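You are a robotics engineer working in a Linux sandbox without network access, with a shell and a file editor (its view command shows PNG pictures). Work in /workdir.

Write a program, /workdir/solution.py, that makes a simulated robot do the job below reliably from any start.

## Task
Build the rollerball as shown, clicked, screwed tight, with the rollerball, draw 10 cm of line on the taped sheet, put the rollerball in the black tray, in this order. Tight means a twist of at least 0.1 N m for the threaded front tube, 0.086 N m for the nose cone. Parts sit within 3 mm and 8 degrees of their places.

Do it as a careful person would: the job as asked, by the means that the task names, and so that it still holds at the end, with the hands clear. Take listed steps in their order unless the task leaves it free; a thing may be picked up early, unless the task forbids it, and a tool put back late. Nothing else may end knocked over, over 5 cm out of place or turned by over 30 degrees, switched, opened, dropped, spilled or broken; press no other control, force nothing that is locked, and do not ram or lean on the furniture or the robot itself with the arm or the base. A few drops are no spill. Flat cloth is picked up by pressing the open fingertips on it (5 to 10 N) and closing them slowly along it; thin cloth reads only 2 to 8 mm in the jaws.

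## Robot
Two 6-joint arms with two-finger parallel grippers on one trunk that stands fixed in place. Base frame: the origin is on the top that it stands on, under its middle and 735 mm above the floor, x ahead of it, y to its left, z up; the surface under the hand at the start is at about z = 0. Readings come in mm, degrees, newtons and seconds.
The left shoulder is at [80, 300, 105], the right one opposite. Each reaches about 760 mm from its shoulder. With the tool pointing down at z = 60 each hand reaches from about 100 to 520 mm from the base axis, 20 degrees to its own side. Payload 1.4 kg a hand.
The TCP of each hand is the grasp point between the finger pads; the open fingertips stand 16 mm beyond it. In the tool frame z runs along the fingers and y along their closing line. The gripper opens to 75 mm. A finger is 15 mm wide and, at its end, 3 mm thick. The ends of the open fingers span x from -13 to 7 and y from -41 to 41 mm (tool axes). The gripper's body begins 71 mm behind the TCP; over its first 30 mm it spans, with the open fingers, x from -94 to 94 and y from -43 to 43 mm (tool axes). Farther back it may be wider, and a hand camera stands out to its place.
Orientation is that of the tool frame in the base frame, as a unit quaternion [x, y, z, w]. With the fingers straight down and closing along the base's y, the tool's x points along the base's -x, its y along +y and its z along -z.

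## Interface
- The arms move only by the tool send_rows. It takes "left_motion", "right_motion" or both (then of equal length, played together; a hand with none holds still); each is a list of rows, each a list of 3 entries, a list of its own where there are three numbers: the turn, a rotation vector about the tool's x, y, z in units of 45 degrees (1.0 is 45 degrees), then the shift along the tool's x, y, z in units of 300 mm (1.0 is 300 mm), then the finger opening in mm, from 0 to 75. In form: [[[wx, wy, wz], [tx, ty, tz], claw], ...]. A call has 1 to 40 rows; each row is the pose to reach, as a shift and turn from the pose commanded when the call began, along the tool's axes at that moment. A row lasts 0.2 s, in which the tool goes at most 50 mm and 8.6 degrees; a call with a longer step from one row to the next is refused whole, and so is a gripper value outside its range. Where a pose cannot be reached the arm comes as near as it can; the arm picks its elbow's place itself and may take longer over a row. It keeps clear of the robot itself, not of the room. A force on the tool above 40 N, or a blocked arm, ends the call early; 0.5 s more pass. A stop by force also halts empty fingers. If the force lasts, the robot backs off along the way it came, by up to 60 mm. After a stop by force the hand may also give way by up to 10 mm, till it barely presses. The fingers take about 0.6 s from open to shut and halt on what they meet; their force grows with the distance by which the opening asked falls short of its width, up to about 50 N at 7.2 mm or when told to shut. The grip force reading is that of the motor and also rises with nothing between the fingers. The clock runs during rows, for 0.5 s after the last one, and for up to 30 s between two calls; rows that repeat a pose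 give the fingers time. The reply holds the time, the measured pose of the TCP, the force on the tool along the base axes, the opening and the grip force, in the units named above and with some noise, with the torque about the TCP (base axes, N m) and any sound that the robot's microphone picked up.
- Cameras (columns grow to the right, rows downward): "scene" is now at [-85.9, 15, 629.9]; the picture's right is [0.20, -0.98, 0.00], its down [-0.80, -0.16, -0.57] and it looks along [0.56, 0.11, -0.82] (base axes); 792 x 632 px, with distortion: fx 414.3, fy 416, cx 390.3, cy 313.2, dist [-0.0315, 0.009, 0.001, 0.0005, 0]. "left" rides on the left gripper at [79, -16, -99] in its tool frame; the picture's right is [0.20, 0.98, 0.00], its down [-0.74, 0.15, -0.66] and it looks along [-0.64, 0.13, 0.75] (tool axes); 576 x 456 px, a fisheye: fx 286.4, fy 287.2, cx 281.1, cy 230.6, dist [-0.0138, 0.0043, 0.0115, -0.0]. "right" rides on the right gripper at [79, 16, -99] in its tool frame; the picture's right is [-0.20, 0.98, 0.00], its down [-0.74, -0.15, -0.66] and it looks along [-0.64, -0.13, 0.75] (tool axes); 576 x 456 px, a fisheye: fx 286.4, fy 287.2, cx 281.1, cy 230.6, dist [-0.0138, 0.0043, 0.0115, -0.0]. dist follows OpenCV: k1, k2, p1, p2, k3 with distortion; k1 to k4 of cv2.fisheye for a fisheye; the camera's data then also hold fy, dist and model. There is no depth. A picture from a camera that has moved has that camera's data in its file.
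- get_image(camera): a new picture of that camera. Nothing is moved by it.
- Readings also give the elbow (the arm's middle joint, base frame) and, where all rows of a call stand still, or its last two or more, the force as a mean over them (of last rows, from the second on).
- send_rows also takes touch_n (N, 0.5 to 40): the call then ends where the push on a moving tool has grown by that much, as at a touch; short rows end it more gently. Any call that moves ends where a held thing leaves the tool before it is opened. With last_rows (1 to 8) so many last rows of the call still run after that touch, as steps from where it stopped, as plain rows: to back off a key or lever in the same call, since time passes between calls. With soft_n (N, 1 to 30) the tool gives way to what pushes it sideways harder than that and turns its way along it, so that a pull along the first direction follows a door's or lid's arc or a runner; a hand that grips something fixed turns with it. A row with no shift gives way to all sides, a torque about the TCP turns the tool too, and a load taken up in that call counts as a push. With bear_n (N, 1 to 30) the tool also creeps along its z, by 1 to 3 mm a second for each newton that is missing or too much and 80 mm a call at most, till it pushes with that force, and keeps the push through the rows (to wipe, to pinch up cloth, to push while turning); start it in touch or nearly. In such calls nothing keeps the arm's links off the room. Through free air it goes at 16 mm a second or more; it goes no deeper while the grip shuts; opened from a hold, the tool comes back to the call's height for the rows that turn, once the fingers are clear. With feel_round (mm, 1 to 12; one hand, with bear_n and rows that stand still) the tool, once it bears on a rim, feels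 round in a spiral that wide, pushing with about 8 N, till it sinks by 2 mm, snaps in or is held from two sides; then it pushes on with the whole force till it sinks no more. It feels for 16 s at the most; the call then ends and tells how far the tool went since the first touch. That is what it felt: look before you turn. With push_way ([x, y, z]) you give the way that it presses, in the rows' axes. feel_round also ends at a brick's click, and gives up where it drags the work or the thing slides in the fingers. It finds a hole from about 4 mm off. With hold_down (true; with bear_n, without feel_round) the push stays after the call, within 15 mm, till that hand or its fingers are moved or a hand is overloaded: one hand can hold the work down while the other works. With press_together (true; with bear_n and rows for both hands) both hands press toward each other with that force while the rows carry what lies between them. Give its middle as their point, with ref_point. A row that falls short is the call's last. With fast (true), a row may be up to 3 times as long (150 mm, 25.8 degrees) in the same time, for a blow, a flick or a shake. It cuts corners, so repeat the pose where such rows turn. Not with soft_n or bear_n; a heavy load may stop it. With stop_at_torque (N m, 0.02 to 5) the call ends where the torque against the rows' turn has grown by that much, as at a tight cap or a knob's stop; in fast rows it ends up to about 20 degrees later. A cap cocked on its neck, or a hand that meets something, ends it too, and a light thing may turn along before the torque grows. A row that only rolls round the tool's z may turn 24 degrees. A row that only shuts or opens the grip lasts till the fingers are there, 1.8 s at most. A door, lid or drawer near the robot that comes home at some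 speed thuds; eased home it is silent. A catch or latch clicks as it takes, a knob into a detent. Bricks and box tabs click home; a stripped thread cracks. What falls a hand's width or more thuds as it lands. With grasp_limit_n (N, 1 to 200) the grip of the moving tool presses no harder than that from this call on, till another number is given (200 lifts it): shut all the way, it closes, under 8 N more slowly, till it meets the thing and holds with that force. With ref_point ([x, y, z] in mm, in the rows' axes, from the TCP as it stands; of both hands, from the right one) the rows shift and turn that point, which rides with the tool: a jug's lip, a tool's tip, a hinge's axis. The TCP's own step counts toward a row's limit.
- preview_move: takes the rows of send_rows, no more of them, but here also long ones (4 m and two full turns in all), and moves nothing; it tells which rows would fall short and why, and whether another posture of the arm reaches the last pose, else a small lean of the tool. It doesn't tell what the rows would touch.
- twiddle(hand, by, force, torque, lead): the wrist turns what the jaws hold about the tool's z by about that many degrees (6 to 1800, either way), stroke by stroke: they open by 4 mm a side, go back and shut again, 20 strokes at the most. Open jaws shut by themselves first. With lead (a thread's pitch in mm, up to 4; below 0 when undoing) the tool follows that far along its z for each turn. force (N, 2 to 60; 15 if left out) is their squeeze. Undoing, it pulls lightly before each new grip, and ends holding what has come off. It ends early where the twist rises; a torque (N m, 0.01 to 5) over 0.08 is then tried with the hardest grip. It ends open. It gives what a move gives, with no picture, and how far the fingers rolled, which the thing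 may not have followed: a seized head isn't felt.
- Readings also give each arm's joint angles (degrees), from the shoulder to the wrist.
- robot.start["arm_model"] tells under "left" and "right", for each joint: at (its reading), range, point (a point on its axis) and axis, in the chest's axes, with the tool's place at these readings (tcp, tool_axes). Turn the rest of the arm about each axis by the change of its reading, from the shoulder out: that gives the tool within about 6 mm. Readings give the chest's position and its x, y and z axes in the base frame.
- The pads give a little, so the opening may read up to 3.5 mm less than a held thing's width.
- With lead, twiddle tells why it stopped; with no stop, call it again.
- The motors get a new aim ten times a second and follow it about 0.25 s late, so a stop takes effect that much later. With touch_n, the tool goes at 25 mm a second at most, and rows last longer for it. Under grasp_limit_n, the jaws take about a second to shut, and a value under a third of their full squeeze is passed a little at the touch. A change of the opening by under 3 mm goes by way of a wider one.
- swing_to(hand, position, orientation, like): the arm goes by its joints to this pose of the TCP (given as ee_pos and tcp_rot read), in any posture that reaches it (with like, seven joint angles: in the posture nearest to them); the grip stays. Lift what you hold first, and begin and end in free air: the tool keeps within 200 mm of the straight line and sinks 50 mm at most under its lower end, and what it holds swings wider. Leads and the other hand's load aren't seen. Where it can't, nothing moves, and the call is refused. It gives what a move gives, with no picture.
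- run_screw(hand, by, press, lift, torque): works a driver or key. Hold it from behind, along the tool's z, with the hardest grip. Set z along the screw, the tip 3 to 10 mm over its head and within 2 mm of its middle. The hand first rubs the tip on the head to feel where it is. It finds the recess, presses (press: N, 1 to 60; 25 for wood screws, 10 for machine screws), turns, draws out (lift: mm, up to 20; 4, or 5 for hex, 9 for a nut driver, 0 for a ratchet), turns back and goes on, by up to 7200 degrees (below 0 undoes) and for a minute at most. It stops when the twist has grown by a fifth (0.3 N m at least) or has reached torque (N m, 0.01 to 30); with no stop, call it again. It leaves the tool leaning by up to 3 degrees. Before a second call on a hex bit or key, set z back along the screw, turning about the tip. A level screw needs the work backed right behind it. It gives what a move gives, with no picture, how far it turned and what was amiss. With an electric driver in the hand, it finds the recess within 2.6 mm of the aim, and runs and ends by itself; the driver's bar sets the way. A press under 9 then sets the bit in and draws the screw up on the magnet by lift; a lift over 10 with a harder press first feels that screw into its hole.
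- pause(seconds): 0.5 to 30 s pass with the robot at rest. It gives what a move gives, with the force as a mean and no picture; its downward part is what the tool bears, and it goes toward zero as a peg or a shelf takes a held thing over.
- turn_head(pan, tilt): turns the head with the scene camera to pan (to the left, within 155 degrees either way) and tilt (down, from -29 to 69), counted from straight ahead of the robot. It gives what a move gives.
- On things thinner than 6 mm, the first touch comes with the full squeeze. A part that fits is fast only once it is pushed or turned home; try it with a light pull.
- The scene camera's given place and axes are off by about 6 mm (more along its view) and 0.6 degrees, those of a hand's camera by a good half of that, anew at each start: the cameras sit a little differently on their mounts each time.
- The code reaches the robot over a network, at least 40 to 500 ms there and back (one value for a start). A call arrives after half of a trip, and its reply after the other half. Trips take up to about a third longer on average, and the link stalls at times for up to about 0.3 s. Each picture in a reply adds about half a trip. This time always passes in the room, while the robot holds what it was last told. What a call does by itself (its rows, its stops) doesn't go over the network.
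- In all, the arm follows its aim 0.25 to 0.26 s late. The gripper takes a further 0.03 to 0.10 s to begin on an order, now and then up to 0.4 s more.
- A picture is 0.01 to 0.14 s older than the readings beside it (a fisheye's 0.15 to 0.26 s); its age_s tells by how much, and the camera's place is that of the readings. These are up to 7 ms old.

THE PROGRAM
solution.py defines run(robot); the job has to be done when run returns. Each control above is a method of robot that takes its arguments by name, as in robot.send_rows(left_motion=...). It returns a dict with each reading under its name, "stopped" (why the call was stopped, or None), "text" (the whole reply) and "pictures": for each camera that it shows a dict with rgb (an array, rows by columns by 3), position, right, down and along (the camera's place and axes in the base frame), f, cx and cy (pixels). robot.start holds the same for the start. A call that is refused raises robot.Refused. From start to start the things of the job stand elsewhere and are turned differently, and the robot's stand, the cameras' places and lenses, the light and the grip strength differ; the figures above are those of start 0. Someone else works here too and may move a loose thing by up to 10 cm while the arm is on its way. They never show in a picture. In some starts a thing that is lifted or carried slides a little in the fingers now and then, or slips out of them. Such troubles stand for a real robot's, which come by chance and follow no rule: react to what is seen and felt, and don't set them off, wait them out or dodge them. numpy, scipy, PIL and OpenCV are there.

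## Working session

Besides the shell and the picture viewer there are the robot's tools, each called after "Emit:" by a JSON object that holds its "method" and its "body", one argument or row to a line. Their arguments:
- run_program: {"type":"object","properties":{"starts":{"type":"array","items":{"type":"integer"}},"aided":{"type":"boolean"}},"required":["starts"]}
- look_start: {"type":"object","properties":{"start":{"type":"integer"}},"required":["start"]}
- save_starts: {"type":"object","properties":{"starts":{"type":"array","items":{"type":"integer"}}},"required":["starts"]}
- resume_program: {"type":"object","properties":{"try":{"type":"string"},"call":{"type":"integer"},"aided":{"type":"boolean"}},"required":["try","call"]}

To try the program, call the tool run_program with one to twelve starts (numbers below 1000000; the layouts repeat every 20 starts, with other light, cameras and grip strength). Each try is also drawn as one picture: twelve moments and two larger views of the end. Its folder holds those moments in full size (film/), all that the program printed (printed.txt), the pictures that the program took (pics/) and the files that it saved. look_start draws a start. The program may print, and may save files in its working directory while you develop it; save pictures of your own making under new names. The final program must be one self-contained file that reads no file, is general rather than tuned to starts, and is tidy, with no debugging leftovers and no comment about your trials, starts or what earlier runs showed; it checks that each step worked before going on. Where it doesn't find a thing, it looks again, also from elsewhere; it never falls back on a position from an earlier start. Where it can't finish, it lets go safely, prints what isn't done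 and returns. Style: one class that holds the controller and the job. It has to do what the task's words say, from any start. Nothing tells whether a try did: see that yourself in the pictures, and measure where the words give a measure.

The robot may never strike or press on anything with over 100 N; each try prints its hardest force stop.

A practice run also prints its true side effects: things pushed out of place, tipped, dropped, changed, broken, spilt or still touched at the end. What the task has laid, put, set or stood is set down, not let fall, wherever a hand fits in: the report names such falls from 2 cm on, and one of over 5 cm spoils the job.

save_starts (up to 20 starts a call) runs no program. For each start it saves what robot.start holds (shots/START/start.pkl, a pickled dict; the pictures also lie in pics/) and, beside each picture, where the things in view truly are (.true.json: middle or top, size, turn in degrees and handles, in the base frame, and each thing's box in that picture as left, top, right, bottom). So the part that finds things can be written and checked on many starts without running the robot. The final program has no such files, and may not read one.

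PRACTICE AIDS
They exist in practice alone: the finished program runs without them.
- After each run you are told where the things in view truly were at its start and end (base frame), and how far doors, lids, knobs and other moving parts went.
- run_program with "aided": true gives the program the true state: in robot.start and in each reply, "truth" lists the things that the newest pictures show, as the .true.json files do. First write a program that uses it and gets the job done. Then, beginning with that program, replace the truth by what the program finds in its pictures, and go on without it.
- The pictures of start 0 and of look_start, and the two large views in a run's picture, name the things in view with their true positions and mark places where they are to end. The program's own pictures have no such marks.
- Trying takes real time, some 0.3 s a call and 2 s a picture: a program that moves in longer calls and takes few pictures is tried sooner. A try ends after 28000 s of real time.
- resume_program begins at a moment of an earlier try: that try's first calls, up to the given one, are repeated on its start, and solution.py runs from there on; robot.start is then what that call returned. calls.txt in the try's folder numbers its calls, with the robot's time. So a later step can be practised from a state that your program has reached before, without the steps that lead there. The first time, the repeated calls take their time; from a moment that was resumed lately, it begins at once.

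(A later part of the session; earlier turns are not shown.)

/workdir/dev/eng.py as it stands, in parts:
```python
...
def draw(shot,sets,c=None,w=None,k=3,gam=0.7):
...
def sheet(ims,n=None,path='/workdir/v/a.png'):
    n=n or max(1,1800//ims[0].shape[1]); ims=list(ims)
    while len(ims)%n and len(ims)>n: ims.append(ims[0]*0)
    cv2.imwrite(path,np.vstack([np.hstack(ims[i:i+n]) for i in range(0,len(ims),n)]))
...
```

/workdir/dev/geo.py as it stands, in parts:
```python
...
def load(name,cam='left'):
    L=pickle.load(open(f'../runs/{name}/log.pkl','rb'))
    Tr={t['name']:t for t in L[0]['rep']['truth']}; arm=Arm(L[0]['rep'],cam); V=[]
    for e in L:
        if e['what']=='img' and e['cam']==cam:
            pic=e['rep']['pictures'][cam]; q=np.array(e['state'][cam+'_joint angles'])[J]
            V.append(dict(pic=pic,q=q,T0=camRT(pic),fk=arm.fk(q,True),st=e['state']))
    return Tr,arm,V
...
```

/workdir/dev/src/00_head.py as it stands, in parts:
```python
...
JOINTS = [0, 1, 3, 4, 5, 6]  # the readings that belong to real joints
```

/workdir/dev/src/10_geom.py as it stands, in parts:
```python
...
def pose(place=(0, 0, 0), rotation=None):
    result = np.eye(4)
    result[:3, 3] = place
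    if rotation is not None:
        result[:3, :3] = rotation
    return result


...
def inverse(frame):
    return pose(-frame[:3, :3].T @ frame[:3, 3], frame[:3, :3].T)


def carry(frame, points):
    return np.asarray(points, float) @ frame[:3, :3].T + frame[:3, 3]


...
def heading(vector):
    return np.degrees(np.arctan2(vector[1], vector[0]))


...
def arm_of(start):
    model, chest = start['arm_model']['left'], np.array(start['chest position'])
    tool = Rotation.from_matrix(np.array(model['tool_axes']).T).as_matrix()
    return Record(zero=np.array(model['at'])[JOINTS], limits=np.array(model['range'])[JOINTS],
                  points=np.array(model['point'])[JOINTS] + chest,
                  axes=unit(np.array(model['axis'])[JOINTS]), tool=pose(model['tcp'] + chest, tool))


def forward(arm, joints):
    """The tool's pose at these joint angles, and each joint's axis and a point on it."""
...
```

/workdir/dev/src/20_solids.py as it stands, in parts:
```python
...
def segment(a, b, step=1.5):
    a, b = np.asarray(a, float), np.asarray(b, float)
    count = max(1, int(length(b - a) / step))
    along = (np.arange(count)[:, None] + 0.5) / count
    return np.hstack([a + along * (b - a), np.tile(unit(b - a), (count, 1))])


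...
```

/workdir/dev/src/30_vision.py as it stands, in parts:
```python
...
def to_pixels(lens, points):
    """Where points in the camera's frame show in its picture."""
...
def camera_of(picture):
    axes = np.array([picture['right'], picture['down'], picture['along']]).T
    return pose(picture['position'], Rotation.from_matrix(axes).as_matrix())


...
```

Emit:
{"method": "run_program", "body": {
  "starts": [0,1,2,3,4,7,10,19],
  "aided": true
}}

```text
start 0: the program ran to its end; ended at 74 s after 38 calls; force stops 0; side effects: none; picture: runs/027_start0/film.png
truly, at the start (base frame, mm): brass balance weight middle [238.0, 306.0, 36.0], turned -120.0 degrees; red band middle [304.0, 419.0, 29.0], turned -120.0 degrees; black grip sleeve middle [305.0, 317.0, 39.0], turned -120.0 degrees; white ring middle [282.0, 381.0, 29.0], turned -120.0 degrees; ink refill middle [349.0, 393.0, 68.0], turned -120.0 degrees; threaded front tube middle [327.0, 355.0, 52.0], turned -120.0 degrees; nose cone middle [260.0, 344.0, 39.0], turned -120.0 degrees; rollerball middle [270.0, 160.0, 54.0], turned -90.0 degrees; taped sheet middle [290.0, 25.0, 0.0], its own corners [[202.0, 87.0, 0.0], [202.0, -37.0, 0.0], [378.0, -37.0, 0.0], [378.0, 87.0, 0.0]], 100% lying open; tray top [421.0, 91.0, 4.0], turned -92.0 degrees; square water flask middle [420.0, -330.0, 31.0], turned -90.0 degrees; flask cap middle [420.0, -260.0, 8.0], turned -90.0 degrees; pen parts board middle [293.0, 349.0, 18.0], turned -120.0 degrees; mixing dish middle [420.0, -410.0, 9.0], turned -90.0 degrees; paint caddy middle [275.0, -340.0, 14.0], turned -90.0 degrees; leaflet middle [585.0, 228.0, 133.0], turned -91.0 degrees
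truly, at the end (base frame, mm): brass balance weight middle [238.0, 306.0, 36.0], turned -120.0 degrees; red band middle [304.0, 419.0, 29.0], turned -120.0 degrees; black grip sleeve middle [305.0, 317.0, 39.0], turned -120.0 degrees; white ring middle [282.0, 381.0, 29.0], turned -120.0 degrees; ink refill middle [349.0, 393.0, 68.0], turned -120.0 degrees; threaded front tube middle [327.0, 355.0, 52.0], turned -120.0 degrees; nose cone middle [260.0, 344.0, 39.0], turned -120.0 degrees; rollerball middle [270.0, 160.0, 54.0], turned -90.0 degrees; taped sheet middle [290.0, 25.0, 0.0], its own corners [[202.0, 87.0, 0.0], [202.0, -37.0, 0.0], [378.0, -37.0, 0.0], [378.0, 87.0, 0.0]], 100% lying open; tray top [421.0, 91.0, 4.0], turned -92.0 degrees; square water flask middle [420.0, -330.0, 31.0], turned -90.0 degrees; flask cap middle [420.0, -260.0, 8.0], turned -90.0 degrees; mixing dish middle [420.0, -410.0, 9.0], turned -90.0 degrees; paint caddy middle [275.0, -340.0, 14.0], turned -90.0 degrees; medium blue brush middle [323.0, -152.0, 18.0], turned -90.0 degrees; pen parts board middle [293.0, 349.0, 18.0], turned -120.0 degrees
GAVE UP c 29 part not there pick gap 22.1
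calls 39 pics 17 t 73.5 cpu 18 real 137

start 1: the program ran to its end; ended at 148 s after 105 calls; force stops 0; side effects: none; picture: runs/027_start1/film.png
truly, at the start (base frame, mm): brass balance weight middle [361.0, 309.0, 36.0], turned -89.0 degrees; red band middle [360.0, 441.0, 29.0], turned -89.0 degrees; black grip sleeve middle [413.0, 354.0, 39.0], turned -89.0 degrees; white ring middle [360.0, 397.0, 29.0], turned -89.0 degrees; ink refill middle [412.0, 442.0, 68.0], turned -89.0 degrees; threaded front tube middle [412.0, 398.0, 52.0], turned -89.0 degrees; nose cone middle [361.0, 353.0, 39.0], turned -89.0 degrees; rollerball middle [270.0, 160.0, 54.0], turned -90.0 degrees; taped sheet middle [290.0, 25.0, 0.0], its own corners [[202.0, 87.0, 0.0], [202.0, -37.0, 0.0], [378.0, -37.0, 0.0], [378.0, 87.0, 0.0]], 100% lying open; tray top [430.0, 85.0, 4.0], turned -82.0 degrees; square water flask middle [420.0, -330.0, 31.0], turned -90.0 degrees; flask cap middle [420.0, -260.0, 8.0], turned -90.0 degrees; pen parts board middle [387.0, 375.0, 18.0], turned -89.0 degrees; mixing dish middle [420.0, -410.0, 9.0], turned -90.0 degrees; paint caddy middle [275.0, -340.0, 14.0], turned -90.0 degrees; medium blue brush middle [323.0, -152.0, 18.0], turned -90.0 degrees
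truly, at the end (base frame, mm): red band middle [359.0, 440.0, 29.0], turned -89.0 degrees; black grip sleeve middle [412.0, 354.0, 39.0], turned -89.0 degrees; white ring middle [359.0, 397.0, 29.0], turned -89.0 degrees; ink refill middle [270.0, 160.0, 101.0], turned -120.0 degrees; threaded front tube middle [411.0, 398.0, 52.0], turned -89.0 degrees; nose cone middle [360.0, 352.0, 39.0], turned -89.0 degrees; rollerball middle [270.0, 160.0, 54.0], turned -90.0 degrees; taped sheet middle [290.0, 25.0, 0.0], its own corners [[202.0, 87.0, 0.0], [202.0, -37.0, 0.0], [378.0, -37.0, 0.0], [378.0, 87.0, 0.0]], 100% lying open; tray top [430.0, 85.0, 4.0], turned -82.0 degrees; square water flask middle [420.0, -330.0, 31.0], turned -90.0 degrees; flask cap middle [420.0, -260.0, 8.0], turned -90.0 degrees; mixing dish middle [420.0, -410.0, 9.0], turned -90.0 degrees; paint caddy middle [275.0, -340.0, 14.0], turned -90.0 degrees; medium blue brush middle [323.0, -152.0, 18.0], turned -90.0 degrees; thin red brush middle [323.0, -116.0, 17.0], turned -90.0 degrees; brush rest middle [303.0, -115.0, 9.0], turned -90.0 degrees
GAVE UP c 97 part not in hand put_on gap 0.0
calls 106 pics 29 t 147.8 cpu 24 real 247

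start 2: the program ran to its end; ended at 154 s after 113 calls; force stops 0; side effects: none; picture: runs/027_start2/film.png
truly, at the start (base frame, mm): brass balance weight middle [232.0, 296.0, 36.0], turned -97.0 degrees; red band middle [249.0, 427.0, 29.0], turned -97.0 degrees; black grip sleeve middle [289.0, 333.0, 39.0], turned -97.0 degrees; white ring middle [243.0, 383.0, 29.0], turned -97.0 degrees; ink refill middle [300.0, 420.0, 68.0], turned -97.0 degrees; threaded front tube middle [295.0, 376.0, 52.0], turned -97.0 degrees; nose cone middle [238.0, 339.0, 39.0], turned -97.0 degrees; rollerball middle [270.0, 160.0, 54.0], turned -90.0 degrees; taped sheet middle [290.0, 25.0, 0.0], its own corners [[202.0, 87.0, 0.0], [202.0, -37.0, 0.0], [378.0, -37.0, 0.0], [378.0, 87.0, 0.0]], 100% lying open; tray top [435.0, 188.0, 4.0], turned -79.0 degrees; square water flask middle [420.0, -330.0, 31.0], turned -90.0 degrees; flask cap middle [420.0, -260.0, 8.0], turned -90.0 degrees; mixing dish middle [420.0, -410.0, 9.0], turned -90.0 degrees; black tray middle [435.0, 188.0, 8.0], turned -79.0 degrees; paint caddy middle [275.0, -340.0, 14.0], turned -90.0 degrees; pen parts board middle [266.0, 358.0, 18.0], turned -97.0 degrees
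truly, at the end (base frame, mm): red band middle [249.0, 427.0, 29.0], turned -97.0 degrees; black grip sleeve middle [289.0, 333.0, 39.0], turned -97.0 degrees; white ring middle [243.0, 383.0, 29.0], turned -97.0 degrees; ink refill middle [270.0, 160.0, 101.0], turned -131.0 degrees; threaded front tube middle [295.0, 376.0, 52.0], turned -97.0 degrees; nose cone middle [238.0, 339.0, 39.0], turned -97.0 degrees; rollerball middle [270.0, 160.0, 54.0], turned -90.0 degrees; taped sheet middle [290.0, 25.0, 0.0], its own corners [[202.0, 87.0, 0.0], [202.0, -37.0, 0.0], [378.0, -37.0, 0.0], [378.0, 87.0, 0.0]], 100% lying open; tray top [435.0, 188.0, 4.0], turned -79.0 degrees; square water flask middle [420.0, -330.0, 31.0], turned -90.0 degrees; flask cap middle [420.0, -260.0, 8.0], turned -90.0 degrees; mixing dish middle [420.0, -410.0, 9.0], turned -90.0 degrees; paint caddy middle [275.0, -340.0, 14.0], turned -90.0 degrees; medium blue brush middle [323.0, -152.0, 18.0], turned -90.0 degrees; pen parts board middle [266.0, 358.0, 18.0], turned -97.0 degrees; thin red brush middle [323.0, -116.0, 17.0], turned -90.0 degrees
GAVE UP c 105 part not in hand put_on gap 0.0
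calls 114 pics 31 t 153.8 cpu 25 real 276

start 3: the program ran to its end; ended at 593 s after 389 calls; force stops 0; side effects: none; picture: runs/027_start3/film.png
truly, at the start (base frame, mm): brass balance weight middle [239.0, 289.0, 36.0], turned -119.0 degrees; red band middle [304.0, 404.0, 29.0], turned -119.0 degrees; black grip sleeve middle [306.0, 302.0, 39.0], turned -119.0 degrees; white ring middle [282.0, 366.0, 29.0], turned -119.0 degrees; ink refill middle [349.0, 379.0, 68.0], turned -119.0 degrees; threaded front tube middle [328.0, 341.0, 52.0], turned -119.0 degrees; nose cone middle [261.0, 327.0, 39.0], turned -119.0 degrees; rollerball middle [270.0, 160.0, 54.0], turned -90.0 degrees; taped sheet middle [290.0, 25.0, 0.0], its own corners [[202.0, 87.0, 0.0], [202.0, -37.0, 0.0], [378.0, -37.0, 0.0], [378.0, 87.0, 0.0]], 100% lying open; tray top [453.0, 102.0, 4.0], turned -89.0 degrees; square water flask middle [420.0, -330.0, 31.0], turned -90.0 degrees; flask cap middle [420.0, -260.0, 8.0], turned -90.0 degrees; pen parts board middle [294.0, 334.0, 18.0], turned -119.0 degrees; mixing dish middle [420.0, -410.0, 9.0], turned -90.0 degrees; paint caddy middle [275.0, -340.0, 14.0], turned -90.0 degrees; medium blue brush middle [323.0, -152.0, 18.0], turned -90.0 degrees
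truly, at the end (base frame, mm): red band middle [443.0, 99.0, 14.0], turned 2.0 degrees; black grip sleeve middle [444.0, 70.0, 14.0], turned 2.0 degrees; white ring middle [444.0, 55.0, 14.0], turned 2.0 degrees; threaded front tube middle [443.0, 71.0, 14.0], turned 2.0 degrees; nose cone middle [445.0, 40.0, 14.0], turned 2.0 degrees; rollerball middle [441.0, 132.0, 14.0], turned -178.0 degrees; taped sheet middle [290.0, 25.0, 0.0], its own corners [[202.0, 87.0, 0.0], [202.0, -37.0, 0.0], [378.0, -37.0, 0.0], [378.0, 87.0, 0.0]], 100% lying open; tray top [447.0, 103.0, 4.0], turned -87.0 degrees; black tray middle [447.0, 103.0, 8.0], turned -87.0 degrees; square water flask middle [420.0, -330.0, 31.0], turned -90.0 degrees; flask cap middle [420.0, -260.0, 8.0], turned -90.0 degrees; mixing dish middle [420.0, -410.0, 9.0], turned -90.0 degrees; leaflet middle [624.0, 160.0, 133.0], turned -85.0 degrees; paint caddy middle [275.0, -340.0, 14.0], turned -90.0 degrees; medium blue brush middle [323.0, -152.0, 18.0], turned -90.0 degrees; thin red brush middle [323.0, -116.0, 17.0], turned -90.0 degrees
line 90
calls 390 pics 67 t 593.2 cpu 49 real 1231

start 4: the program ran to its end; ended at 84 s after 47 calls; force stops 0; side effects: none; picture: runs/027_start4/film.png
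truly, at the start (base frame, mm): brass balance weight middle [269.0, 351.0, 36.0], turned -55.0 degrees; red band middle [194.0, 460.0, 29.0], turned -55.0 degrees; black grip sleeve middle [287.0, 417.0, 39.0], turned -55.0 degrees; white ring middle [219.0, 424.0, 29.0], turned -55.0 degrees; ink refill middle [236.0, 490.0, 68.0], turned -55.0 degrees; threaded front tube middle [261.0, 453.0, 52.0], turned -55.0 degrees; nose cone middle [244.0, 388.0, 39.0], turned -55.0 degrees; rollerball middle [270.0, 210.0, 54.0], turned -90.0 degrees; taped sheet middle [290.0, 75.0, 0.0], its own corners [[202.0, 137.0, 0.0], [202.0, 13.0, 0.0], [378.0, 13.0, 0.0], [378.0, 137.0, 0.0]], 100% lying open; tray top [441.0, 240.0, 4.0], turned -104.0 degrees; square water flask middle [420.0, -280.0, 31.0], turned -90.0 degrees; mixing dish middle [420.0, -360.0, 9.0], turned -90.0 degrees; black tray middle [441.0, 240.0, 8.0], turned -104.0 degrees; flask cap middle [420.0, -210.0, 8.0], turned -90.0 degrees; paint caddy middle [275.0, -290.0, 14.0], turned -90.0 degrees; pen parts board middle [253.0, 420.0, 18.0], turned -55.0 degrees
truly, at the end (base frame, mm): brass balance weight middle [269.0, 351.0, 36.0], turned -55.0 degrees; red band middle [194.0, 460.0, 29.0], turned -55.0 degrees; black grip sleeve middle [287.0, 417.0, 39.0], turned -55.0 degrees; white ring middle [219.0, 424.0, 29.0], turned -55.0 degrees; ink refill middle [236.0, 490.0, 68.0], turned -55.0 degrees; threaded front tube middle [261.0, 453.0, 52.0], turned -55.0 degrees; nose cone middle [244.0, 388.0, 39.0], turned -55.0 degrees; rollerball middle [270.0, 210.0, 54.0], turned -90.0 degrees; taped sheet middle [290.0, 75.0, 0.0], its own corners [[202.0, 137.0, 0.0], [202.0, 13.0, 0.0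], [378.0, 13.0, 0.0], [378.0, 137.0, 0.0]], 100% lying open; tray top [441.0, 240.0, 4.0], turned -104.0 degrees; square water flask middle [420.0, -280.0, 31.0], turned -90.0 degrees; mixing dish middle [420.0, -360.0, 9.0], turned -90.0 degrees; flask cap middle [420.0, -210.0, 8.0], turned -90.0 degrees; paint caddy middle [275.0, -290.0, 14.0], turned -90.0 degrees; pen parts board middle [253.0, 420.0, 18.0], turned -55.0 degrees; leaflet middle [644.0, -295.0, 133.0], turned -90.0 degrees
GAVE UP c 39 part not in hand put_on gap 0.0
calls 48 pics 19 t 83.3 cpu 19 real 155

start 7: the program ran to its end; ended at 189 s after 99 calls; force stops 0; side effects: none; picture: runs/027_start7/film.png
truly, at the start (base frame, mm): brass balance weight middle [309.0, 268.0, 36.0], turned -102.0 degrees; red band middle [337.0, 397.0, 29.0], turned -102.0 degrees; black grip sleeve middle [369.0, 300.0, 39.0], turned -102.0 degrees; white ring middle [327.0, 354.0, 29.0], turned -102.0 degrees; ink refill middle [388.0, 386.0, 68.0], turned -102.0 degrees; threaded front tube middle [378.0, 343.0, 52.0], turned -102.0 degrees; nose cone middle [318.0, 311.0, 39.0], turned -102.0 degrees; rollerball middle [220.0, 110.0, 54.0], turned -90.0 degrees; taped sheet middle [240.0, -25.0, 0.0], its own corners [[152.0, 37.0, 0.0], [152.0, -87.0, 0.0], [328.0, -87.0, 0.0], [328.0, 37.0, 0.0]], 100% lying open; tray top [413.0, -5.0, 4.0], turned -96.0 degrees; flask cap middle [370.0, -310.0, 8.0], turned -90.0 degrees; pen parts board middle [348.0, 327.0, 18.0], turned -102.0 degrees; square water flask middle [370.0, -380.0, 31.0], turned -90.0 degrees; leaflet middle [574.0, 198.0, 133.0], turned -90.0 degrees; medium blue brush middle [273.0, -202.0, 18.0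], turned -90.0 degrees; mixing dish middle [370.0, -460.0, 9.0], turned -90.0 degrees
truly, at the end (base frame, mm): red band middle [337.0, 397.0, 29.0], turned -102.0 degrees; black grip sleeve middle [369.0, 300.0, 39.0], turned -102.0 degrees; white ring middle [327.0, 354.0, 29.0], turned -102.0 degrees; ink refill middle [220.0, 110.0, 101.0], turned -152.0 degrees; threaded front tube middle [378.0, 343.0, 52.0], turned -102.0 degrees; nose cone middle [318.0, 311.0, 39.0], turned -102.0 degrees; rollerball middle [220.0, 110.0, 54.0], turned -90.0 degrees; taped sheet middle [240.0, -25.0, 0.0], its own corners [[152.0, 37.0, 0.0], [152.0, -87.0, 0.0], [328.0, -87.0, 0.0], [328.0, 37.0, 0.0]], 100% lying open; tray top [413.0, -5.0, 4.0], turned -96.0 degrees; flask cap middle [370.0, -310.0, 8.0], turned -90.0 degrees; square water flask middle [370.0, -380.0, 31.0], turned -90.0 degrees; medium blue brush middle [273.0, -202.0, 18.0], turned -90.0 degrees; mixing dish middle [370.0, -460.0, 9.0], turned -90.0 degrees; leaflet middle [594.0, -395.0, 133.0], turned -90.0 degrees; thin red brush middle [273.0, -166.0, 17.0], turned -90.0 degrees; paint caddy middle [225.0, -390.0, 14.0], turned -90.0 degrees
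GAVE UP c 91 part not in hand put_on gap 0.0
calls 100 pics 29 t 187.9 cpu 24 real 300

start 10: the program crashed; ended at 558 s after 349 calls; force stops 0; side effects: none; picture: runs/027_start10/film.png
truly, at the start (base frame, mm): brass balance weight middle [240.0, 353.0, 36.0], turned -126.0 degrees; red band middle [319.0, 460.0, 29.0], turned -126.0 degrees; black grip sleeve middle [308.0, 358.0, 39.0], turned -126.0 degrees; white ring middle [293.0, 424.0, 29.0], turned -126.0 degrees; ink refill middle [361.0, 429.0, 68.0], turned -126.0 degrees; threaded front tube middle [334.0, 393.0, 52.0], turned -126.0 degrees; nose cone middle [266.0, 389.0, 39.0], turned -126.0 degrees; rollerball middle [270.0, 210.0, 54.0], turned -90.0 degrees; taped sheet middle [290.0, 75.0, 0.0], its own corners [[202.0, 137.0, 0.0], [202.0, 13.0, 0.0], [378.0, 13.0, 0.0], [378.0, 137.0, 0.0]], 100% lying open; tray top [479.0, 116.0, 4.0], turned -97.0 degrees; square water flask middle [420.0, -280.0, 31.0], turned -90.0 degrees; mixing dish middle [420.0, -360.0, 9.0], turned -90.0 degrees; flask cap middle [420.0, -210.0, 8.0], turned -90.0 degrees; paint caddy middle [275.0, -290.0, 14.0], turned -90.0 degrees; pen parts board middle [300.0, 391.0, 18.0], turned -126.0 degrees; black tray middle [479.0, 116.0, 8.0], turned -97.0 degrees
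truly, at the end (base frame, mm): red band middle [269.0, 210.0, 86.0], turned -153.0 degrees; black grip sleeve middle [270.0, 210.0, 115.0], turned -149.0 degrees; threaded front tube middle [270.0, 210.0, 114.0], turned -180.0 degrees; nose cone middle [270.0, 210.0, 145.0], turned 161.0 degrees; rollerball middle [270.0, 210.0, 54.0], turned -90.0 degrees; taped sheet middle [290.0, 75.0, 0.0], its own corners [[202.0, 137.0, 0.0], [202.0, 13.0, 0.0], [378.0, 13.0, 0.0], [378.0, 137.0, 0.0]], 100% lying open; tray top [479.0, 116.0, 4.0], turned -97.0 degrees; square water flask middle [420.0, -280.0, 31.0], turned -90.0 degrees; mixing dish middle [420.0, -360.0, 9.0], turned -90.0 degrees; flask cap middle [420.0, -210.0, 8.0], turned -90.0 degrees; paint caddy middle [275.0, -290.0, 14.0], turned -90.0 degrees; thick black brush middle [323.0, -30.0, 19.0], turned -90.0 degrees; thin red brush middle [323.0, -66.0, 17.0], turned -90.0 degrees; brush rest middle [303.0, -65.0, 9.0], turned -90.0 degrees; black tray middle [479.0, 116.0, 8.0], turned -97.0 degrees; medium blue brush middle [323.0, -102.0, 18.0], turned -90.0 degrees
calls 349 pics 57 t 557.5 cpu 43 real 1036
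Traceback (most recent call last):
  File "solution.py", line 1089, in run
    try: MAIN(job)
         ~~~~^^^^^
  File "solution.py", line 1102, in <lambda>
    MAIN=lambda job: job.run()
                     ~~~~~~~^^
  File "solution.py", line 1046, in run
    self.lay_pen(pen)
    ~~~~~~~~~~~~^^^^^
  File "solution.py", line 946, in lay_pen
    self.travel(hover)
    ~~~~~~~~~~~^^^^^^^
  File "solution.py", line 576, in travel
    if self.send(poses[first:first + 22]):
       ~~~~~~~~~^^^^^^^^^^^^^^^^^^^^^^^^^
  File "solution.py", line 542, in send
    self.note(self.robot.send_rows(left_motion=rows + rows[-1:], **options))
              ~~~~~~~~~~~~~~~~~~~~^^^^^^^^^^^^^^^^^^^^^^^^^^^^^^^^^^^^^^^^^
  File "solution.py", line 1063, in f
    rep=getattr(s.r,name)(**kw); s.log.append((name,kw,rep))
Refused: row 1 steps farther than a row can; nothing moved

start 19: the program ran to its end; ended at 474 s after 286 calls; force stops 0; side effects: none; picture: runs/027_start19/film.png
truly, at the start (base frame, mm): brass balance weight middle [177.0, 444.0, 36.0], turned -124.0 degrees; red band middle [251.0, 554.0, 29.0], turned -124.0 degrees; black grip sleeve middle [244.0, 452.0, 39.0], turned -124.0 degrees; white ring middle [226.0, 517.0, 29.0], turned -124.0 degrees; ink refill middle [294.0, 524.0, 68.0], turned -124.0 degrees; threaded front tube middle [269.0, 488.0, 52.0], turned -124.0 degrees; nose cone middle [201.0, 481.0, 39.0], turned -124.0 degrees; rollerball middle [270.0, 360.0, 54.0], turned -90.0 degrees; taped sheet middle [290.0, 225.0, 0.0], its own corners [[202.0, 287.0, 0.0], [202.0, 163.0, 0.0], [378.0, 163.0, 0.0], [378.0, 287.0, 0.0]], 100% lying open; tray top [458.0, 268.0, 4.0], turned -88.0 degrees; mixing dish middle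 [420.0, -210.0, 9.0], turned -90.0 degrees; pen parts board middle [235.0, 484.0, 18.0], turned -124.0 degrees; square water flask middle [420.0, -130.0, 31.0], turned -90.0 degrees; paint caddy middle [275.0, -140.0, 14.0], turned -90.0 degrees; flask cap middle [420.0, -60.0, 8.0], turned -90.0 degrees; leaflet middle [644.0, -145.0, 133.0], turned -90.0 degrees
truly, at the end (base frame, mm): red band middle [270.0, 360.0, 86.0], turned -112.0 degrees; black grip sleeve middle [270.0, 361.0, 115.0], turned -109.0 degrees; white ring middle [270.0, 360.0, 130.0], turned -109.0 degrees; ink refill middle [270.0, 360.0, 101.0], turned -110.0 degrees; threaded front tube middle [270.0, 360.0, 114.0], turned -136.0 degrees; nose cone middle [201.0, 481.0, 39.0], turned -124.0 degrees; rollerball middle [270.0, 360.0, 54.0], turned -91.0 degrees; taped sheet middle [290.0, 225.0, 0.0], its own corners [[202.0, 287.0, 0.0], [202.0, 163.0, 0.0], [378.0, 163.0, 0.0], [378.0, 287.0, 0.0]], 100% lying open; tray top [458.0, 268.0, 4.0], turned -88.0 degrees; mixing dish middle [420.0, -210.0, 9.0], turned -90.0 degrees; pen parts board middle [235.0, 485.0, 18.0], turned -124.0 degrees; square water flask middle [420.0, -130.0, 31.0], turned -90.0 degrees; paint caddy middle [275.0, -140.0, 14.0], turned -90.0 degrees; flask cap middle [420.0, -60.0, 8.0], turned -90.0 degrees; leaflet middle [644.0, -145.0, 133.0], turned -90.0 degrees; black tray middle [458.0, 268.0, 8.0], turned -88.0 degrees
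GAVE UP c 276 part not there pick gap 33.5
calls 287 pics 57 t 473.0 cpu 38 real 794
```

```bash
cd /workdir/dev; ls -l --time-style=full-iso ../runs/027_start*/out.txt | awk '{print $7,$9}'; for s in 0 1 2 3 4 7 10 19; do echo "== $s"; cut -c1-120 ../runs/027_start$s/out.txt | sed 's/  */ /g; s/slack \[.*//'; done
cat > lg.py <<'E'
import pickle,sys,glob,numpy as np
L=pickle.load(open(glob.glob(f'/workdir/runs/{sys.argv[1]}')[0]+'/log.pkl','rb')); keys=sys.argv[4:]
for i in range(int(sys.argv[2]),min(len(L),int(sys.argv[3]))):
    n,kw,r=L[i]
    if n=='send_rows': print(i,f"n{len(kw['left_motion'])}",*r['left_ee_pos'],'F',*r['left_contact_force'],'g',r['left_finger_gap'],*[k[:5] for k in kw if k!='left_motion'],'STOP' if r['stopped'] else '', *[l[:110] for l in r['text'].split('\n') if 'reach' in l or 'heard' in l or (l.startswith('stopped') and 'was asked' not in l and 'amount' not in l)])
    else: print(i,'img',*[(t['name'][-6:],*t['centre'],t['tilt'],t['yaw']) for t in r.get('truth',[]) if any(k in t['name'] for k in keys) and 'centre' in t])
E
```

```text
22:04:30.887487371 ../runs/027_start0/out.txt
22:06:46.959492345 ../runs/027_start1/out.txt
22:19:57.595521242 ../runs/027_start10/out.txt
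22:15:55.563512396 ../runs/027_start19/out.txt
22:06:50.619492478 ../runs/027_start2/out.txt
22:23:09.311528249 ../runs/027_start3/out.txt
22:04:47.311487972 ../runs/027_start4/out.txt
22:07:13.575493317 ../runs/027_start7/out.txt
== 0
slack rms [0.1 0.1 0.08 0.06 0.1 0.13]
 fit14 c28 board 0.80 refill 0.37 
GAVE UP c 29 part not there pick gap 22.1
calls 39 pics 17 t 73.5 cpu 18 real 137
== 1
slack rms [0.18 0.15 0.13 0.23 0.21 0.15]
 efill [-0.7 0.2 -0.6] [ 0.1 -0.1 -0.2 0.1 -0.3 0. ] 4.2
 fit24 c58 board 0.78 weight 0.42 
 fit26 c77 sheet 1.00 holder 0.83 pen 0.70 weight 0.00 
 eight [ 4.6 -2.3 0.6] [0. 0. 0. 0. 0. 0.] 8.4
 fit31 c96 sheet 1.00 holder 0.83 pen 0.69 band 0.16 
GAVE UP c 97 part not in hand put_on gap 0.0
calls 106 pics 29 t 147.8 cpu 24 real 247
== 2
slack rms [0.17 0.13 0.1 0.14 0.16 0.11]
 efill [ 0. -0.1 -1.5] [-0. -0. -0. 0.1 -0.1 0. ] 4.5
 fit28 c88 sheet 1.00 holder 0.74 pen 0.74 weight 0.07 
 eight [ 2.2 -1. -2.2] [ 0.1 0.1 0.2 -0.2 0.3 0. ] 8.5
 fit33 c104 sheet 1.00 holder 0.83 pen 0.69 band 0.14 
GAVE UP c 105 part not in hand put_on gap 0.0
calls 114 pics 31 t 153.8 cpu 25 real 276
== 3
slack rms [0.21 0.24 0.18 0.14 0.25 0.22]
 efill [ 0.7 -0.6 -2.2] [-0.1 -0. 0.1 -0. -0.5 -0. ] 4.5
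 fit28 c79 sheet 1.00 holder 0.87 pen 0.74 weight 0.20 
 eight [ 1.9 -2. -2.1] [ 0.4 -0.1 0.1 0.1 0.6 -0. ] 8.5
 band [ 0. 0.3 -0.4] [ 0.3 0.1 0.1 0.1 1.4 -0. ] 19.5
 tube [-0. 0.1 -0.6] [-0.6 0.1 0.4 0.5 1.1 -0. ] 19.8
 tight 1458 [0.16, 0.17, 0.25]
 leeve [ 0. -0. 0.] [ 0.4 0.2 0.4 -0.3 -0. -0. ] 18.5
 ring [ 0.4 0.2 -1.1] [ 0.4 -0.1 0. 0.1 1.7 -0. ] 16.6
 cone [ 2.2 -1.2 -2.3] [ 0.4 0.2 0. 0.1 -0.6 0. ] 16.4
 tight 1457 [0.11, 0.13, 0.17, 0.18, 0.16, 0.23, 0.26]
 pen held [-0. 0.21 0.2 -0.16 -0.72 -0. ] 18.3
 pen lying [-0.56 7.92 -9.99 -0.24 0.57 11.85] [350.66 81.51 9.75]
 pen lying [-0.57 8.16 -9.35 -0.2 0.39 11.92] [350.35 80.89 9.75]
 pen held [-1.83 -0.63 -0.59 -0.09 0.54 0. ] 18.5
 touch [2.61 2.3 3.36] [0.1, 2.5, -0.7]
 drawn [ 4.38 5.89 -1.38] [-2.8, -0.8, 7.0]
 fit78 c375 sheet 1.00 pen 0.38 
line 90
 tray [437.89 106.53 0.57] -87.71828611485515
 in tray [436.52 128.58 11.63]
calls 390 pics 67 t 593.2 cpu 49 real 1231
== 4
slack rms [0.07 0.08 0.06 0.09 0.07 0.09]
 fit17 c38 sheet 1.00 holder 0.85 pen 0.60 refill 0.08 
GAVE UP c 39 part not in hand put_on gap 0.0
calls 48 pics 19 t 83.3 cpu 19 real 155
== 7
slack rms [0.17 0.11 0.19 0.28 0.15 0.27]
 efill [ 0.5 -0.5 -1. ] [-0.4 0.2 -0. -0. -0.2 0. ] 4.6
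 fit26 c75 sheet 1.00 holder 0.70 pen 0.62 weight 0.40 
 eight [ 0.6 -0.9 0.3] [ 0.1 -0.1 -0. 0.2 0. -0. ] 8.6
 fit31 c90 sheet 1.00 holder 0.82 pen 0.58 band 0.06 
GAVE UP c 91 part not in hand put_on gap 0.0
calls 100 pics 29 t 187.9 cpu 24 real 300
== 10
slack rms [0.2 0.24 0.2 0.32 0.32 0.17]
 efill [ 1.9 -0.9 -1.8] [-0.3 -0. 0. -0. -1.3 0. ] 4.6
 fit26 c76 sheet 1.00 holder 0.84 pen 0.71 weight 0.07 
 eight [ 2.3 -1.1 1.2] [-0. 0.1 0.1 -0.2 0. 0. ] 8.5
 band [-0.3 0.3 -0.3] [ 0.4 -0. -0.1 -0. 1.8 0. ] 19.5
 tube [-0. 0.1 -0.1] [-0.6 0.1 0.5 -0. 1.4 -0. ] 19.5
 tight 1462 [0.17, 0.16, 0.24, 0.25]
 leeve [ 0.6 0.3 -0.5] [ 0.8 0.2 0. 0.2 0.1 -0. ] 18.4
 ring [-0.6 -0.5 -0.2] [-0.2 -0.1 -0.2 0.1 2.5 -0. ] 16.7
 cone [-1.6 -0.2 -2.2] [-2. -0.7 -0.8 -0.2 0.9 0. ] 16.5
 tight 1461 [0.12, 0.12, 0.18, 0.18, 0.21, 0.16, 0.24, 0.26]
 fit72 c347 pen 0.33 
 pen held [-0.01 -0.95 -1.14 -0.59 -1.17 -0. ] 0.0
calls 349 pics 57 t 557.5 cpu 43 real 1036
== 19
slack rms [0.11 0.2 0.14 0.32 0.12 0.08]
 fit20 c54 sheet 1.00 holder 0.84 pen 0.71 refill 0.08 
 efill [ 1.6 0.2 -2.5] [ 0.1 -0.1 -0. 1. 0.8 -0. ] 4.7
 fit27 c82 sheet 0.99 holder 0.85 pen 0.76 weight 0.13 
 eight [1.5 0.2 0.4] [ 0.1 0. 0.1 -0.1 0.3 0. ] 8.6
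 band [-0.4 0.2 -0.5] [-0.1 0.2 0.2 -0.2 3.6 0. ] 19.5
 fit41 c125 board 0.81 tube 0.42 
 tube [ 1. 0.2 -1.3] [-0.2 0. 0. -0.3 1.1 0. ] 19.8
 tight 1463 [0.16, 0.11, 0.23, 0.22]
 fit53 c234 sheet 1.00 holder 0.86 pen 0.60 sleeve 0.44 
 leeve [ 0.1 0.5 -1.4] [ 0.4 0.2 -0. -0.2 0.3 -0. ] 18.5
 ring [-0. -0.2 -1.4] [ 0.2 -0. -0.1 0. 0.7 -0. ] 16.6
 fit66 c275 board 0.52 cone 0.38 
GAVE UP c 276 part not there pick gap 33.5
calls 287 pics 57 t 473.0 cpu 38 real 794
```

```bash
cd /workdir/dev; python3 lg.py 027_start4 27 42 refill; python3 lg.py 027_start1 80 98 band;  python3 lg.py 027_start2 92 102 band; python3 lg.py 027_start7 80 88 band; python3 lg.py 027_start10 340 349 rollerball
```

```text
27 n3 262.3 473.7 187.1 F 0.9 -4.8 -2.2 g 21.8 STOP stopped in row 3 (left hand): the arm was blocked (forearm on something outside); the commanded pose is now th
28 img ('refill', 236.0, 490.0, 68.0, 0, -55.0)
29 n5 264.7 478.2 176.4 F -0.7 -4.7 -1.9 g 21.8 STOP stopped in row 3 (left hand): the arm was blocked; the commanded pose is now the measured one
30 img ('refill', 236.0, 490.0, 68.0, 0, -55.0)
31 n4 269.3 484.7 165.5 F -0.9 -6.3 -1.8 g 21.8 STOP stopped in row 3 (left hand): the arm was blocked (forearm on something outside); the commanded pose is now th
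32 n4 275.6 491.5 158.1 F -2.3 -8.6 0.6 g 21.8 STOP stopped in row 3 (left hand): the arm was blocked (forearm on something outside); the commanded pose is now th
33 n3 274.7 490.5 158.5 F -2.9 -8.5 1.0 g 0.0 grasp 
34 n4 261.0 478.1 174.5 F -1.1 -6.5 -4.5 g 0.0 
35 n2 261.5 478.5 181.7 F 1.8 0.8 0.1 g 0.0 STOP stopped in row 2 (left hand): the arm was blocked; the commanded pose is now the measured one
36 n11 305.9 194.9 263.0 F 1.1 -0.3 1.9 g 0.0 
37 n2 304.5 193.7 255.6 F -1.3 1.1 -2.3 g 0.0 
38 img ('refill', 236.0, 490.0, 68.0, 0, -55.0)
39 img
40 n9 294.3 379.0 195.0 F 0.5 0.1 -0.3 g 74.9 
41 img ('refill', 236.0, 490.0, 68.0, 0, -55.0)
80 n11 359.7 436.7 194.9 F -2.8 -2.0 -2.5 g 36.4 
81 n6 362.2 437.5 182.2 F 1.9 -0.5 1.3 g 36.4 STOP stopped in row 3 (left hand): the arm was blocked; the commanded pose is now the measured one
82 img ('d band', 359.0, 440.0, 29.0, 0, -89.0)
83 n6 365.3 438.1 146.3 F -1.1 -1.1 -1.3 g 36.4 STOP stopped in row 3 (left hand): the arm was blocked; the commanded pose is now the measured one
84 img ('d band', 359.0, 440.0, 29.0, 0, -89.0)
85 n5 366.1 438.3 133.4 F -0.6 -1.5 -0.9 g 36.4 STOP stopped in row 3 (left hand): the arm was blocked; the commanded pose is now the measured one
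86 n5 366.3 438.5 110.2 F -1.2 -0.7 -0.5 g 36.4 STOP stopped in row 3 (left hand): the arm was blocked; the commanded pose is now the measured one
87 n3 366.4 438.4 110.2 F 0.2 -1.0 0.0 g 0.0 grasp 
88 n4 367.4 438.7 134.2 F -1.5 -1.2 -1.5 g 0.0 
89 n4 365.6 438.8 195.0 F -1.7 -1.8 -2.0 g 0.0 
90 n11 278.0 159.5 260.5 F 2.2 -0.9 1.8 g 0.0 
91 n3 278.4 159.4 257.6 F -1.2 0.5 -2.9 g 0.0  left hand out of reach, approached as far as the arm can: row 1 (row 1: joint 4 at its end (1 is at the should
92 n3 278.3 160.0 256.2 F -0.1 0.3 -0.4 g 0.0  left hand out of reach, approached as far as the arm can: row 1 (row 1: joint 4 at its end (1 is at the should
93 n3 278.0 160.0 254.1 F -1.0 1.5 -2.8 g 0.0  left hand out of reach, approached as far as the arm can: row 1 (row 1: joint 4 at its end (1 is at the should
94 n3 279.4 160.5 252.8 F -2.3 -0.3 -1.6 g 0.0  left hand out of reach, approached as far as the arm can: row 1 (row 1: joint 4 at its end (1 is at the should
95 n3 278.9 160.3 251.5 F 1.1 -1.1 1.1 g 0.0  left hand out of reach, approached as far as the arm can: row 1 (row 1: joint 4 at its end (1 is at the should
96 img ('d band', 359.0, 440.0, 29.0, 0, -89.0)
97 img ('d band', 359.0, 440.0, 29.0, 0, -89.0)
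92 n6 248.7 421.6 132.4 F -0.4 -1.1 -0.6 g 36.4 STOP stopped in row 4 (left hand): the arm was blocked; the commanded pose is now the measured one
93 img ('d band', 249.0, 427.0, 29.0, 0, -97.0)
94 n4 248.3 421.9 124.4 F -1.7 -0.7 -0.4 g 36.4 STOP stopped in row 2 (left hand): the arm was blocked; the commanded pose is now the measured one
95 img ('d band', 249.0, 427.0, 29.0, 0, -97.0)
96 n4 249.4 421.2 64.0 F -0.4 -0.6 -0.9 g 36.4 STOP stopped in row 4 (left hand): the arm was blocked; the commanded pose is now the measured one
97 n2 252.0 421.9 54.3 F -0.9 -1.3 0.1 g 36.4 STOP stopped in row 2 (left hand): the arm was blocked (forearm on something outside); the commanded pose is now th
98 n3 252.1 421.8 54.2 F -0.1 -0.5 0.1 g 0.0 grasp 
99 n4 248.0 419.6 78.9 F -0.1 -1.7 -2.7 g 0.0 
100 n5 245.8 418.8 111.1 F 0.5 0.7 0.8 g 0.0 STOP stopped in row 3 (left hand): the arm was blocked; the commanded pose is now the measured one
101 n11 275.8 170.4 202.3 F 0.3 0.9 -0.5 g 0.0 
80 img ('d band', 337.0, 397.0, 29.0, 0, -102.0)
81 n5 346.4 396.8 116.9 F 2.6 -0.9 0.2 g 36.5 STOP stopped in row 4 (left hand): the arm was blocked (forearm on something outside); the commanded pose is now th
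82 img ('d band', 337.0, 397.0, 29.0, 0, -102.0)
83 n4 351.2 397.9 104.5 F 1.9 0.7 0.3 g 36.5 STOP stopped in row 3 (left hand): the arm was blocked; the commanded pose is now the measured one
84 n4 354.8 398.7 90.0 F -1.2 -2.1 -0.9 g 36.5 STOP stopped in row 3 (left hand): the arm was blocked (forearm on something outside); the commanded pose is now th
85 n3 353.4 398.1 90.3 F -2.7 -2.7 -1.2 g 0.0 grasp 
86 n4 349.9 397.4 113.0 F -0.3 -1.5 -1.9 g 0.0 
87 n4 347.0 396.9 199.6 F -1.5 -1.9 -2.4 g 0.0 
340 n3 212.6 211.2 77.9 F 0.0 -0.4 0.1 g 45.4  left hand out of reach, approached as far as the arm can: row 1 (row 1: the arm would meet the robot's body; s
341 n3 212.6 211.3 77.9 F 0.9 -0.2 1.5 g 45.4  left hand out of reach, approached as far as the arm can: row 1 (row 1: the arm would meet the robot's body; s
342 n3 212.6 211.3 77.9 F 0.6 -0.7 0.1 g 45.4  left hand out of reach, approached as far as the arm can: row 1 (row 1: the arm would meet the robot's body; s
343 n3 212.6 211.3 77.9 F 0.8 -0.1 0.6 g 45.4  left hand out of reach, approached as far as the arm can: row 1 (row 1: the arm would meet the robot's body; s
344 img ('erball', 270.0, 210.0, 54.0, 0, -89.0)
345 n3 213.2 210.7 77.6 F 0.8 0.3 -0.4 g 0.0 grasp 
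346 n8 251.5 210.6 105.9 F -9.3 0.5 -0.4 g 0.0 
347 img ('erball', 272.0, 210.0, 54.0, 4, -90.0)
348 n23 303.3 100.8 141.2 F -0.3 3.0 -1.4 g 0.0 
```

```bash
cd /workdir/dev; cat > w1.py <<'E'
from eng import *
for run,by in (('027_start4',210),('027_start1',160),('027_start2',160),('027_start7',110),('027_start3',160),('027_start10',210),('027_start0',160)):
    L=pickle.load(open(f'/workdir/runs/{run}/log.pkl','rb')); arm=arm_of(L[0][2]); rows=[]
    for i,(n,kw,r) in enumerate(L):
        if n!='send_rows': continue
        q=np.array(r['left_joint angles'])[JOINTS]; T,A,P=forward(arm,q)
        rows.append((P[:,1].max(),i,'blocked' in r['text'],'forearm' in r['text'],q,T,P))
    bl=[r for r in rows if r[2]][:3]; free=sorted([r for r in rows if not r[2]],key=lambda r:-r[0])[:1]
    for m,i,b,f,q,T,P in bl+free: print(run,i,int(b),int(f),q.round().astype(int),'tcp',(T[:3,3]-[0,by,0]).round().astype(int),'yaw',round(heading(T[:3,1])-90),'J4,5,6',(P[3:]-[0,by,0]).round().astype(int).tolist())
T,A,P=forward(arm,arm.zero); print(P.round(),T.round(2))
E
python3 w1.py | sed 's/  */ /g'; ls ../runs/027_start2/film; python3 - <<'E'
import cv2,glob,numpy as np
f=sorted(glob.glob('/workdir/runs/027_start2/film/*')); g=sorted(glob.glob('/workdir/runs/027_start4/film/*'))
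ims=[cv2.imread(x) for x in (f[9],g[8])]; print([i.shape for i in ims]); cv2.imwrite('/workdir/v/a.png',np.hstack(ims))
E
```

```text
027_start4 26 1 1 [-41 -2 89 83 79 -38] tcp [257 255 196] yaw 2 J4,5,6 [[250, 255, 441], [289, 289, 374], [268, 262, 333]]
027_start4 27 1 1 [-42 -4 93 78 78 -42] tcp [262 263 187] yaw -2 J4,5,6 [[243, 253, 431], [284, 290, 368], [266, 264, 325]]
027_start4 29 1 1 [-42 -6 98 73 78 -43] tcp [265 268 177] yaw -2 J4,5,6 [[238, 251, 419], [280, 289, 358], [263, 264, 315]]
027_start4 33 0 1 [-43 -8 105 63 77 -46] tcp [274 280 158] yaw -4 J4,5,6 [[229, 248, 397], [275, 290, 341], [262, 267, 295]]
027_start1 30 1 1 [-22 20 77 68 84 -23] tcp [415 280 135] yaw -2 J4,5,6 [[397, 273, 379], [450, 293, 317], [423, 279, 273]]
027_start1 32 1 1 [-22 20 82 64 84 -23] tcp [415 281 119] yaw -2 J4,5,6 [[396, 272, 362], [449, 293, 300], [423, 279, 257]]
027_start1 33 1 1 [-22 20 84 61 84 -23] tcp [416 280 108] yaw -2 J4,5,6 [[396, 272, 351], [449, 293, 290], [423, 279, 246]]
027_start1 27 0 1 [-21 22 69 75 84 -23] tcp [416 280 161] yaw -2 J4,5,6 [[401, 273, 405], [452, 294, 342], [426, 279, 298]]
027_start2 91 1 1 [-30 -6 93 86 86 -30] tcp [250 261 195] yaw -1 J4,5,6 [[264, 256, 440], [305, 279, 370], [276, 260, 331]]
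027_start2 92 1 1 [-30 -8 109 72 86 -30] tcp [249 262 132] yaw -1 J4,5,6 [[265, 258, 377], [306, 281, 307], [276, 262, 268]]
027_start2 94 1 1 [-30 -8 111 71 86 -30] tcp [249 262 124] yaw -1 J4,5,6 [[266, 258, 368], [306, 282, 299], [276, 262, 260]]
027_start2 98 0 0 [-30 -5 125 54 86 -30] tcp [252 262 54] yaw -1 J4,5,6 [[269, 259, 298], [309, 282, 229], [280, 262, 190]]
027_start7 78 1 1 [-18 6 80 83 87 -19] tcp [338 283 201] yaw -2 J4,5,6 [[333, 276, 446], [384, 292, 381], [354, 281, 338]]
027_start7 79 1 1 [-18 4 93 72 87 -20] tcp [340 285 154] yaw -2 J4,5,6 [[335, 278, 398], [386, 294, 333], [356, 282, 291]]
027_start7 81 1 1 [-18 3 102 61 86 -20] tcp [346 287 116] yaw -3 J4,5,6 [[334, 278, 360], [387, 295, 297], [358, 283, 254]]
027_start7 85 0 1 [-18 4 108 54 86 -21] tcp [354 288 91] yaw -3 J4,5,6 [[334, 278, 334], [388, 295, 273], [361, 284, 229]]
027_start3 87 0 0 [-24 -1 122 47 84 -23] tcp [302 250 48] yaw 0 J4,5,6 [[295, 246, 292], [343, 269, 228], [316, 252, 185]]
027_start10 79 0 0 [-31 10 78 84 84 -28] tcp [318 249 193] yaw 2 J4,5,6 [[322, 249, 437], [365, 274, 370], [337, 253, 329]]
027_start0 26 0 0 [-19 2 84 77 87 -19] tcp [344 241 200] yaw -1 J4,5,6 [[318, 227, 443], [374, 246, 383], [348, 235, 338]]
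[[ 60. 300. 64.]
 [ 80. 300. 105.]
 [190. 300. 345.]
 [442. 299. 361.]
 [482. 298. 287.]
 [443. 298. 252.]] [[ -1. -0. 0. 399.1]
 [ -0. 1. -0. 298. ]
 [ -0. -0. -1. 120.6]
 [ 0. 0. 0. 1. ]]
00_0s.png
01_14s.png
02_36s.png
03_54s.png
04_64s.png
05_75s.png
06_93s.png
07_104s.png
08_117s.png
09_131s.png
10_146s.png
11_154s.png
[(400, 640, 3), (400, 640, 3)]
```

View /workdir/v/a.png

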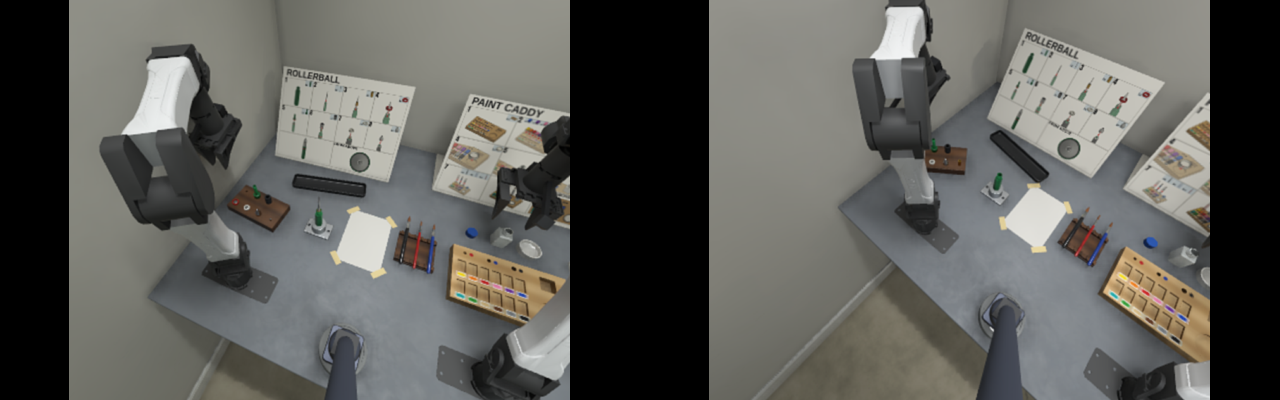

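```bash
cd /workdir/dev; cat > h1.py <<'E'
from eng import *
ims=[]
def box(P0,P1):
    P0,P1=np.array(P0,float),np.array(P1,float); c=[np.where([i&1,i&2,i&4],P1,P0) for i in range(8)]
    return np.vstack([segment(c[i],c[j],2)[:,:3] for i in range(8) for j in range(i) if bin(i^j).count('1')==1])
def one(pic,st,side):
    T=pose(st[side+'_ee_pos'],Rotation.from_quat(st[side+'_tcp_rot']).as_matrix()); C=inverse(camera_of(pic))@T
    sh=Record(image=pic['rgb'].astype(np.float32)); px=lambda P: to_pixels(pic,carry(C,P))
    im=draw(sh,[(px(box((-94,-43,-101),(94,43,-71))),(0,255,255)),(px(np.array([[0,0,0],[-43,0,-166],[-43,0,-71]])),(0,0,255))],c=px(np.array([-20,0,-100.])),w=100,k=3,gam=0.5)
    return im[::-1,::-1] if pic['model']!='fisheye' else im
for run in ('008_start17','017_start17','011_start17'):
    L=pickle.load(open(f'/workdir/runs/{run}/log.pkl','rb'))
    E=[e for e in L if e['what']=='img' and e['cam']!='left']
    for e in E[:1]+E[-1:]: ims.append(one(e['rep']['pictures'][e['cam']],e['state'],'left'))
sheet(ims,3)
E
python3 h1.py
```

```text
(no output)
```

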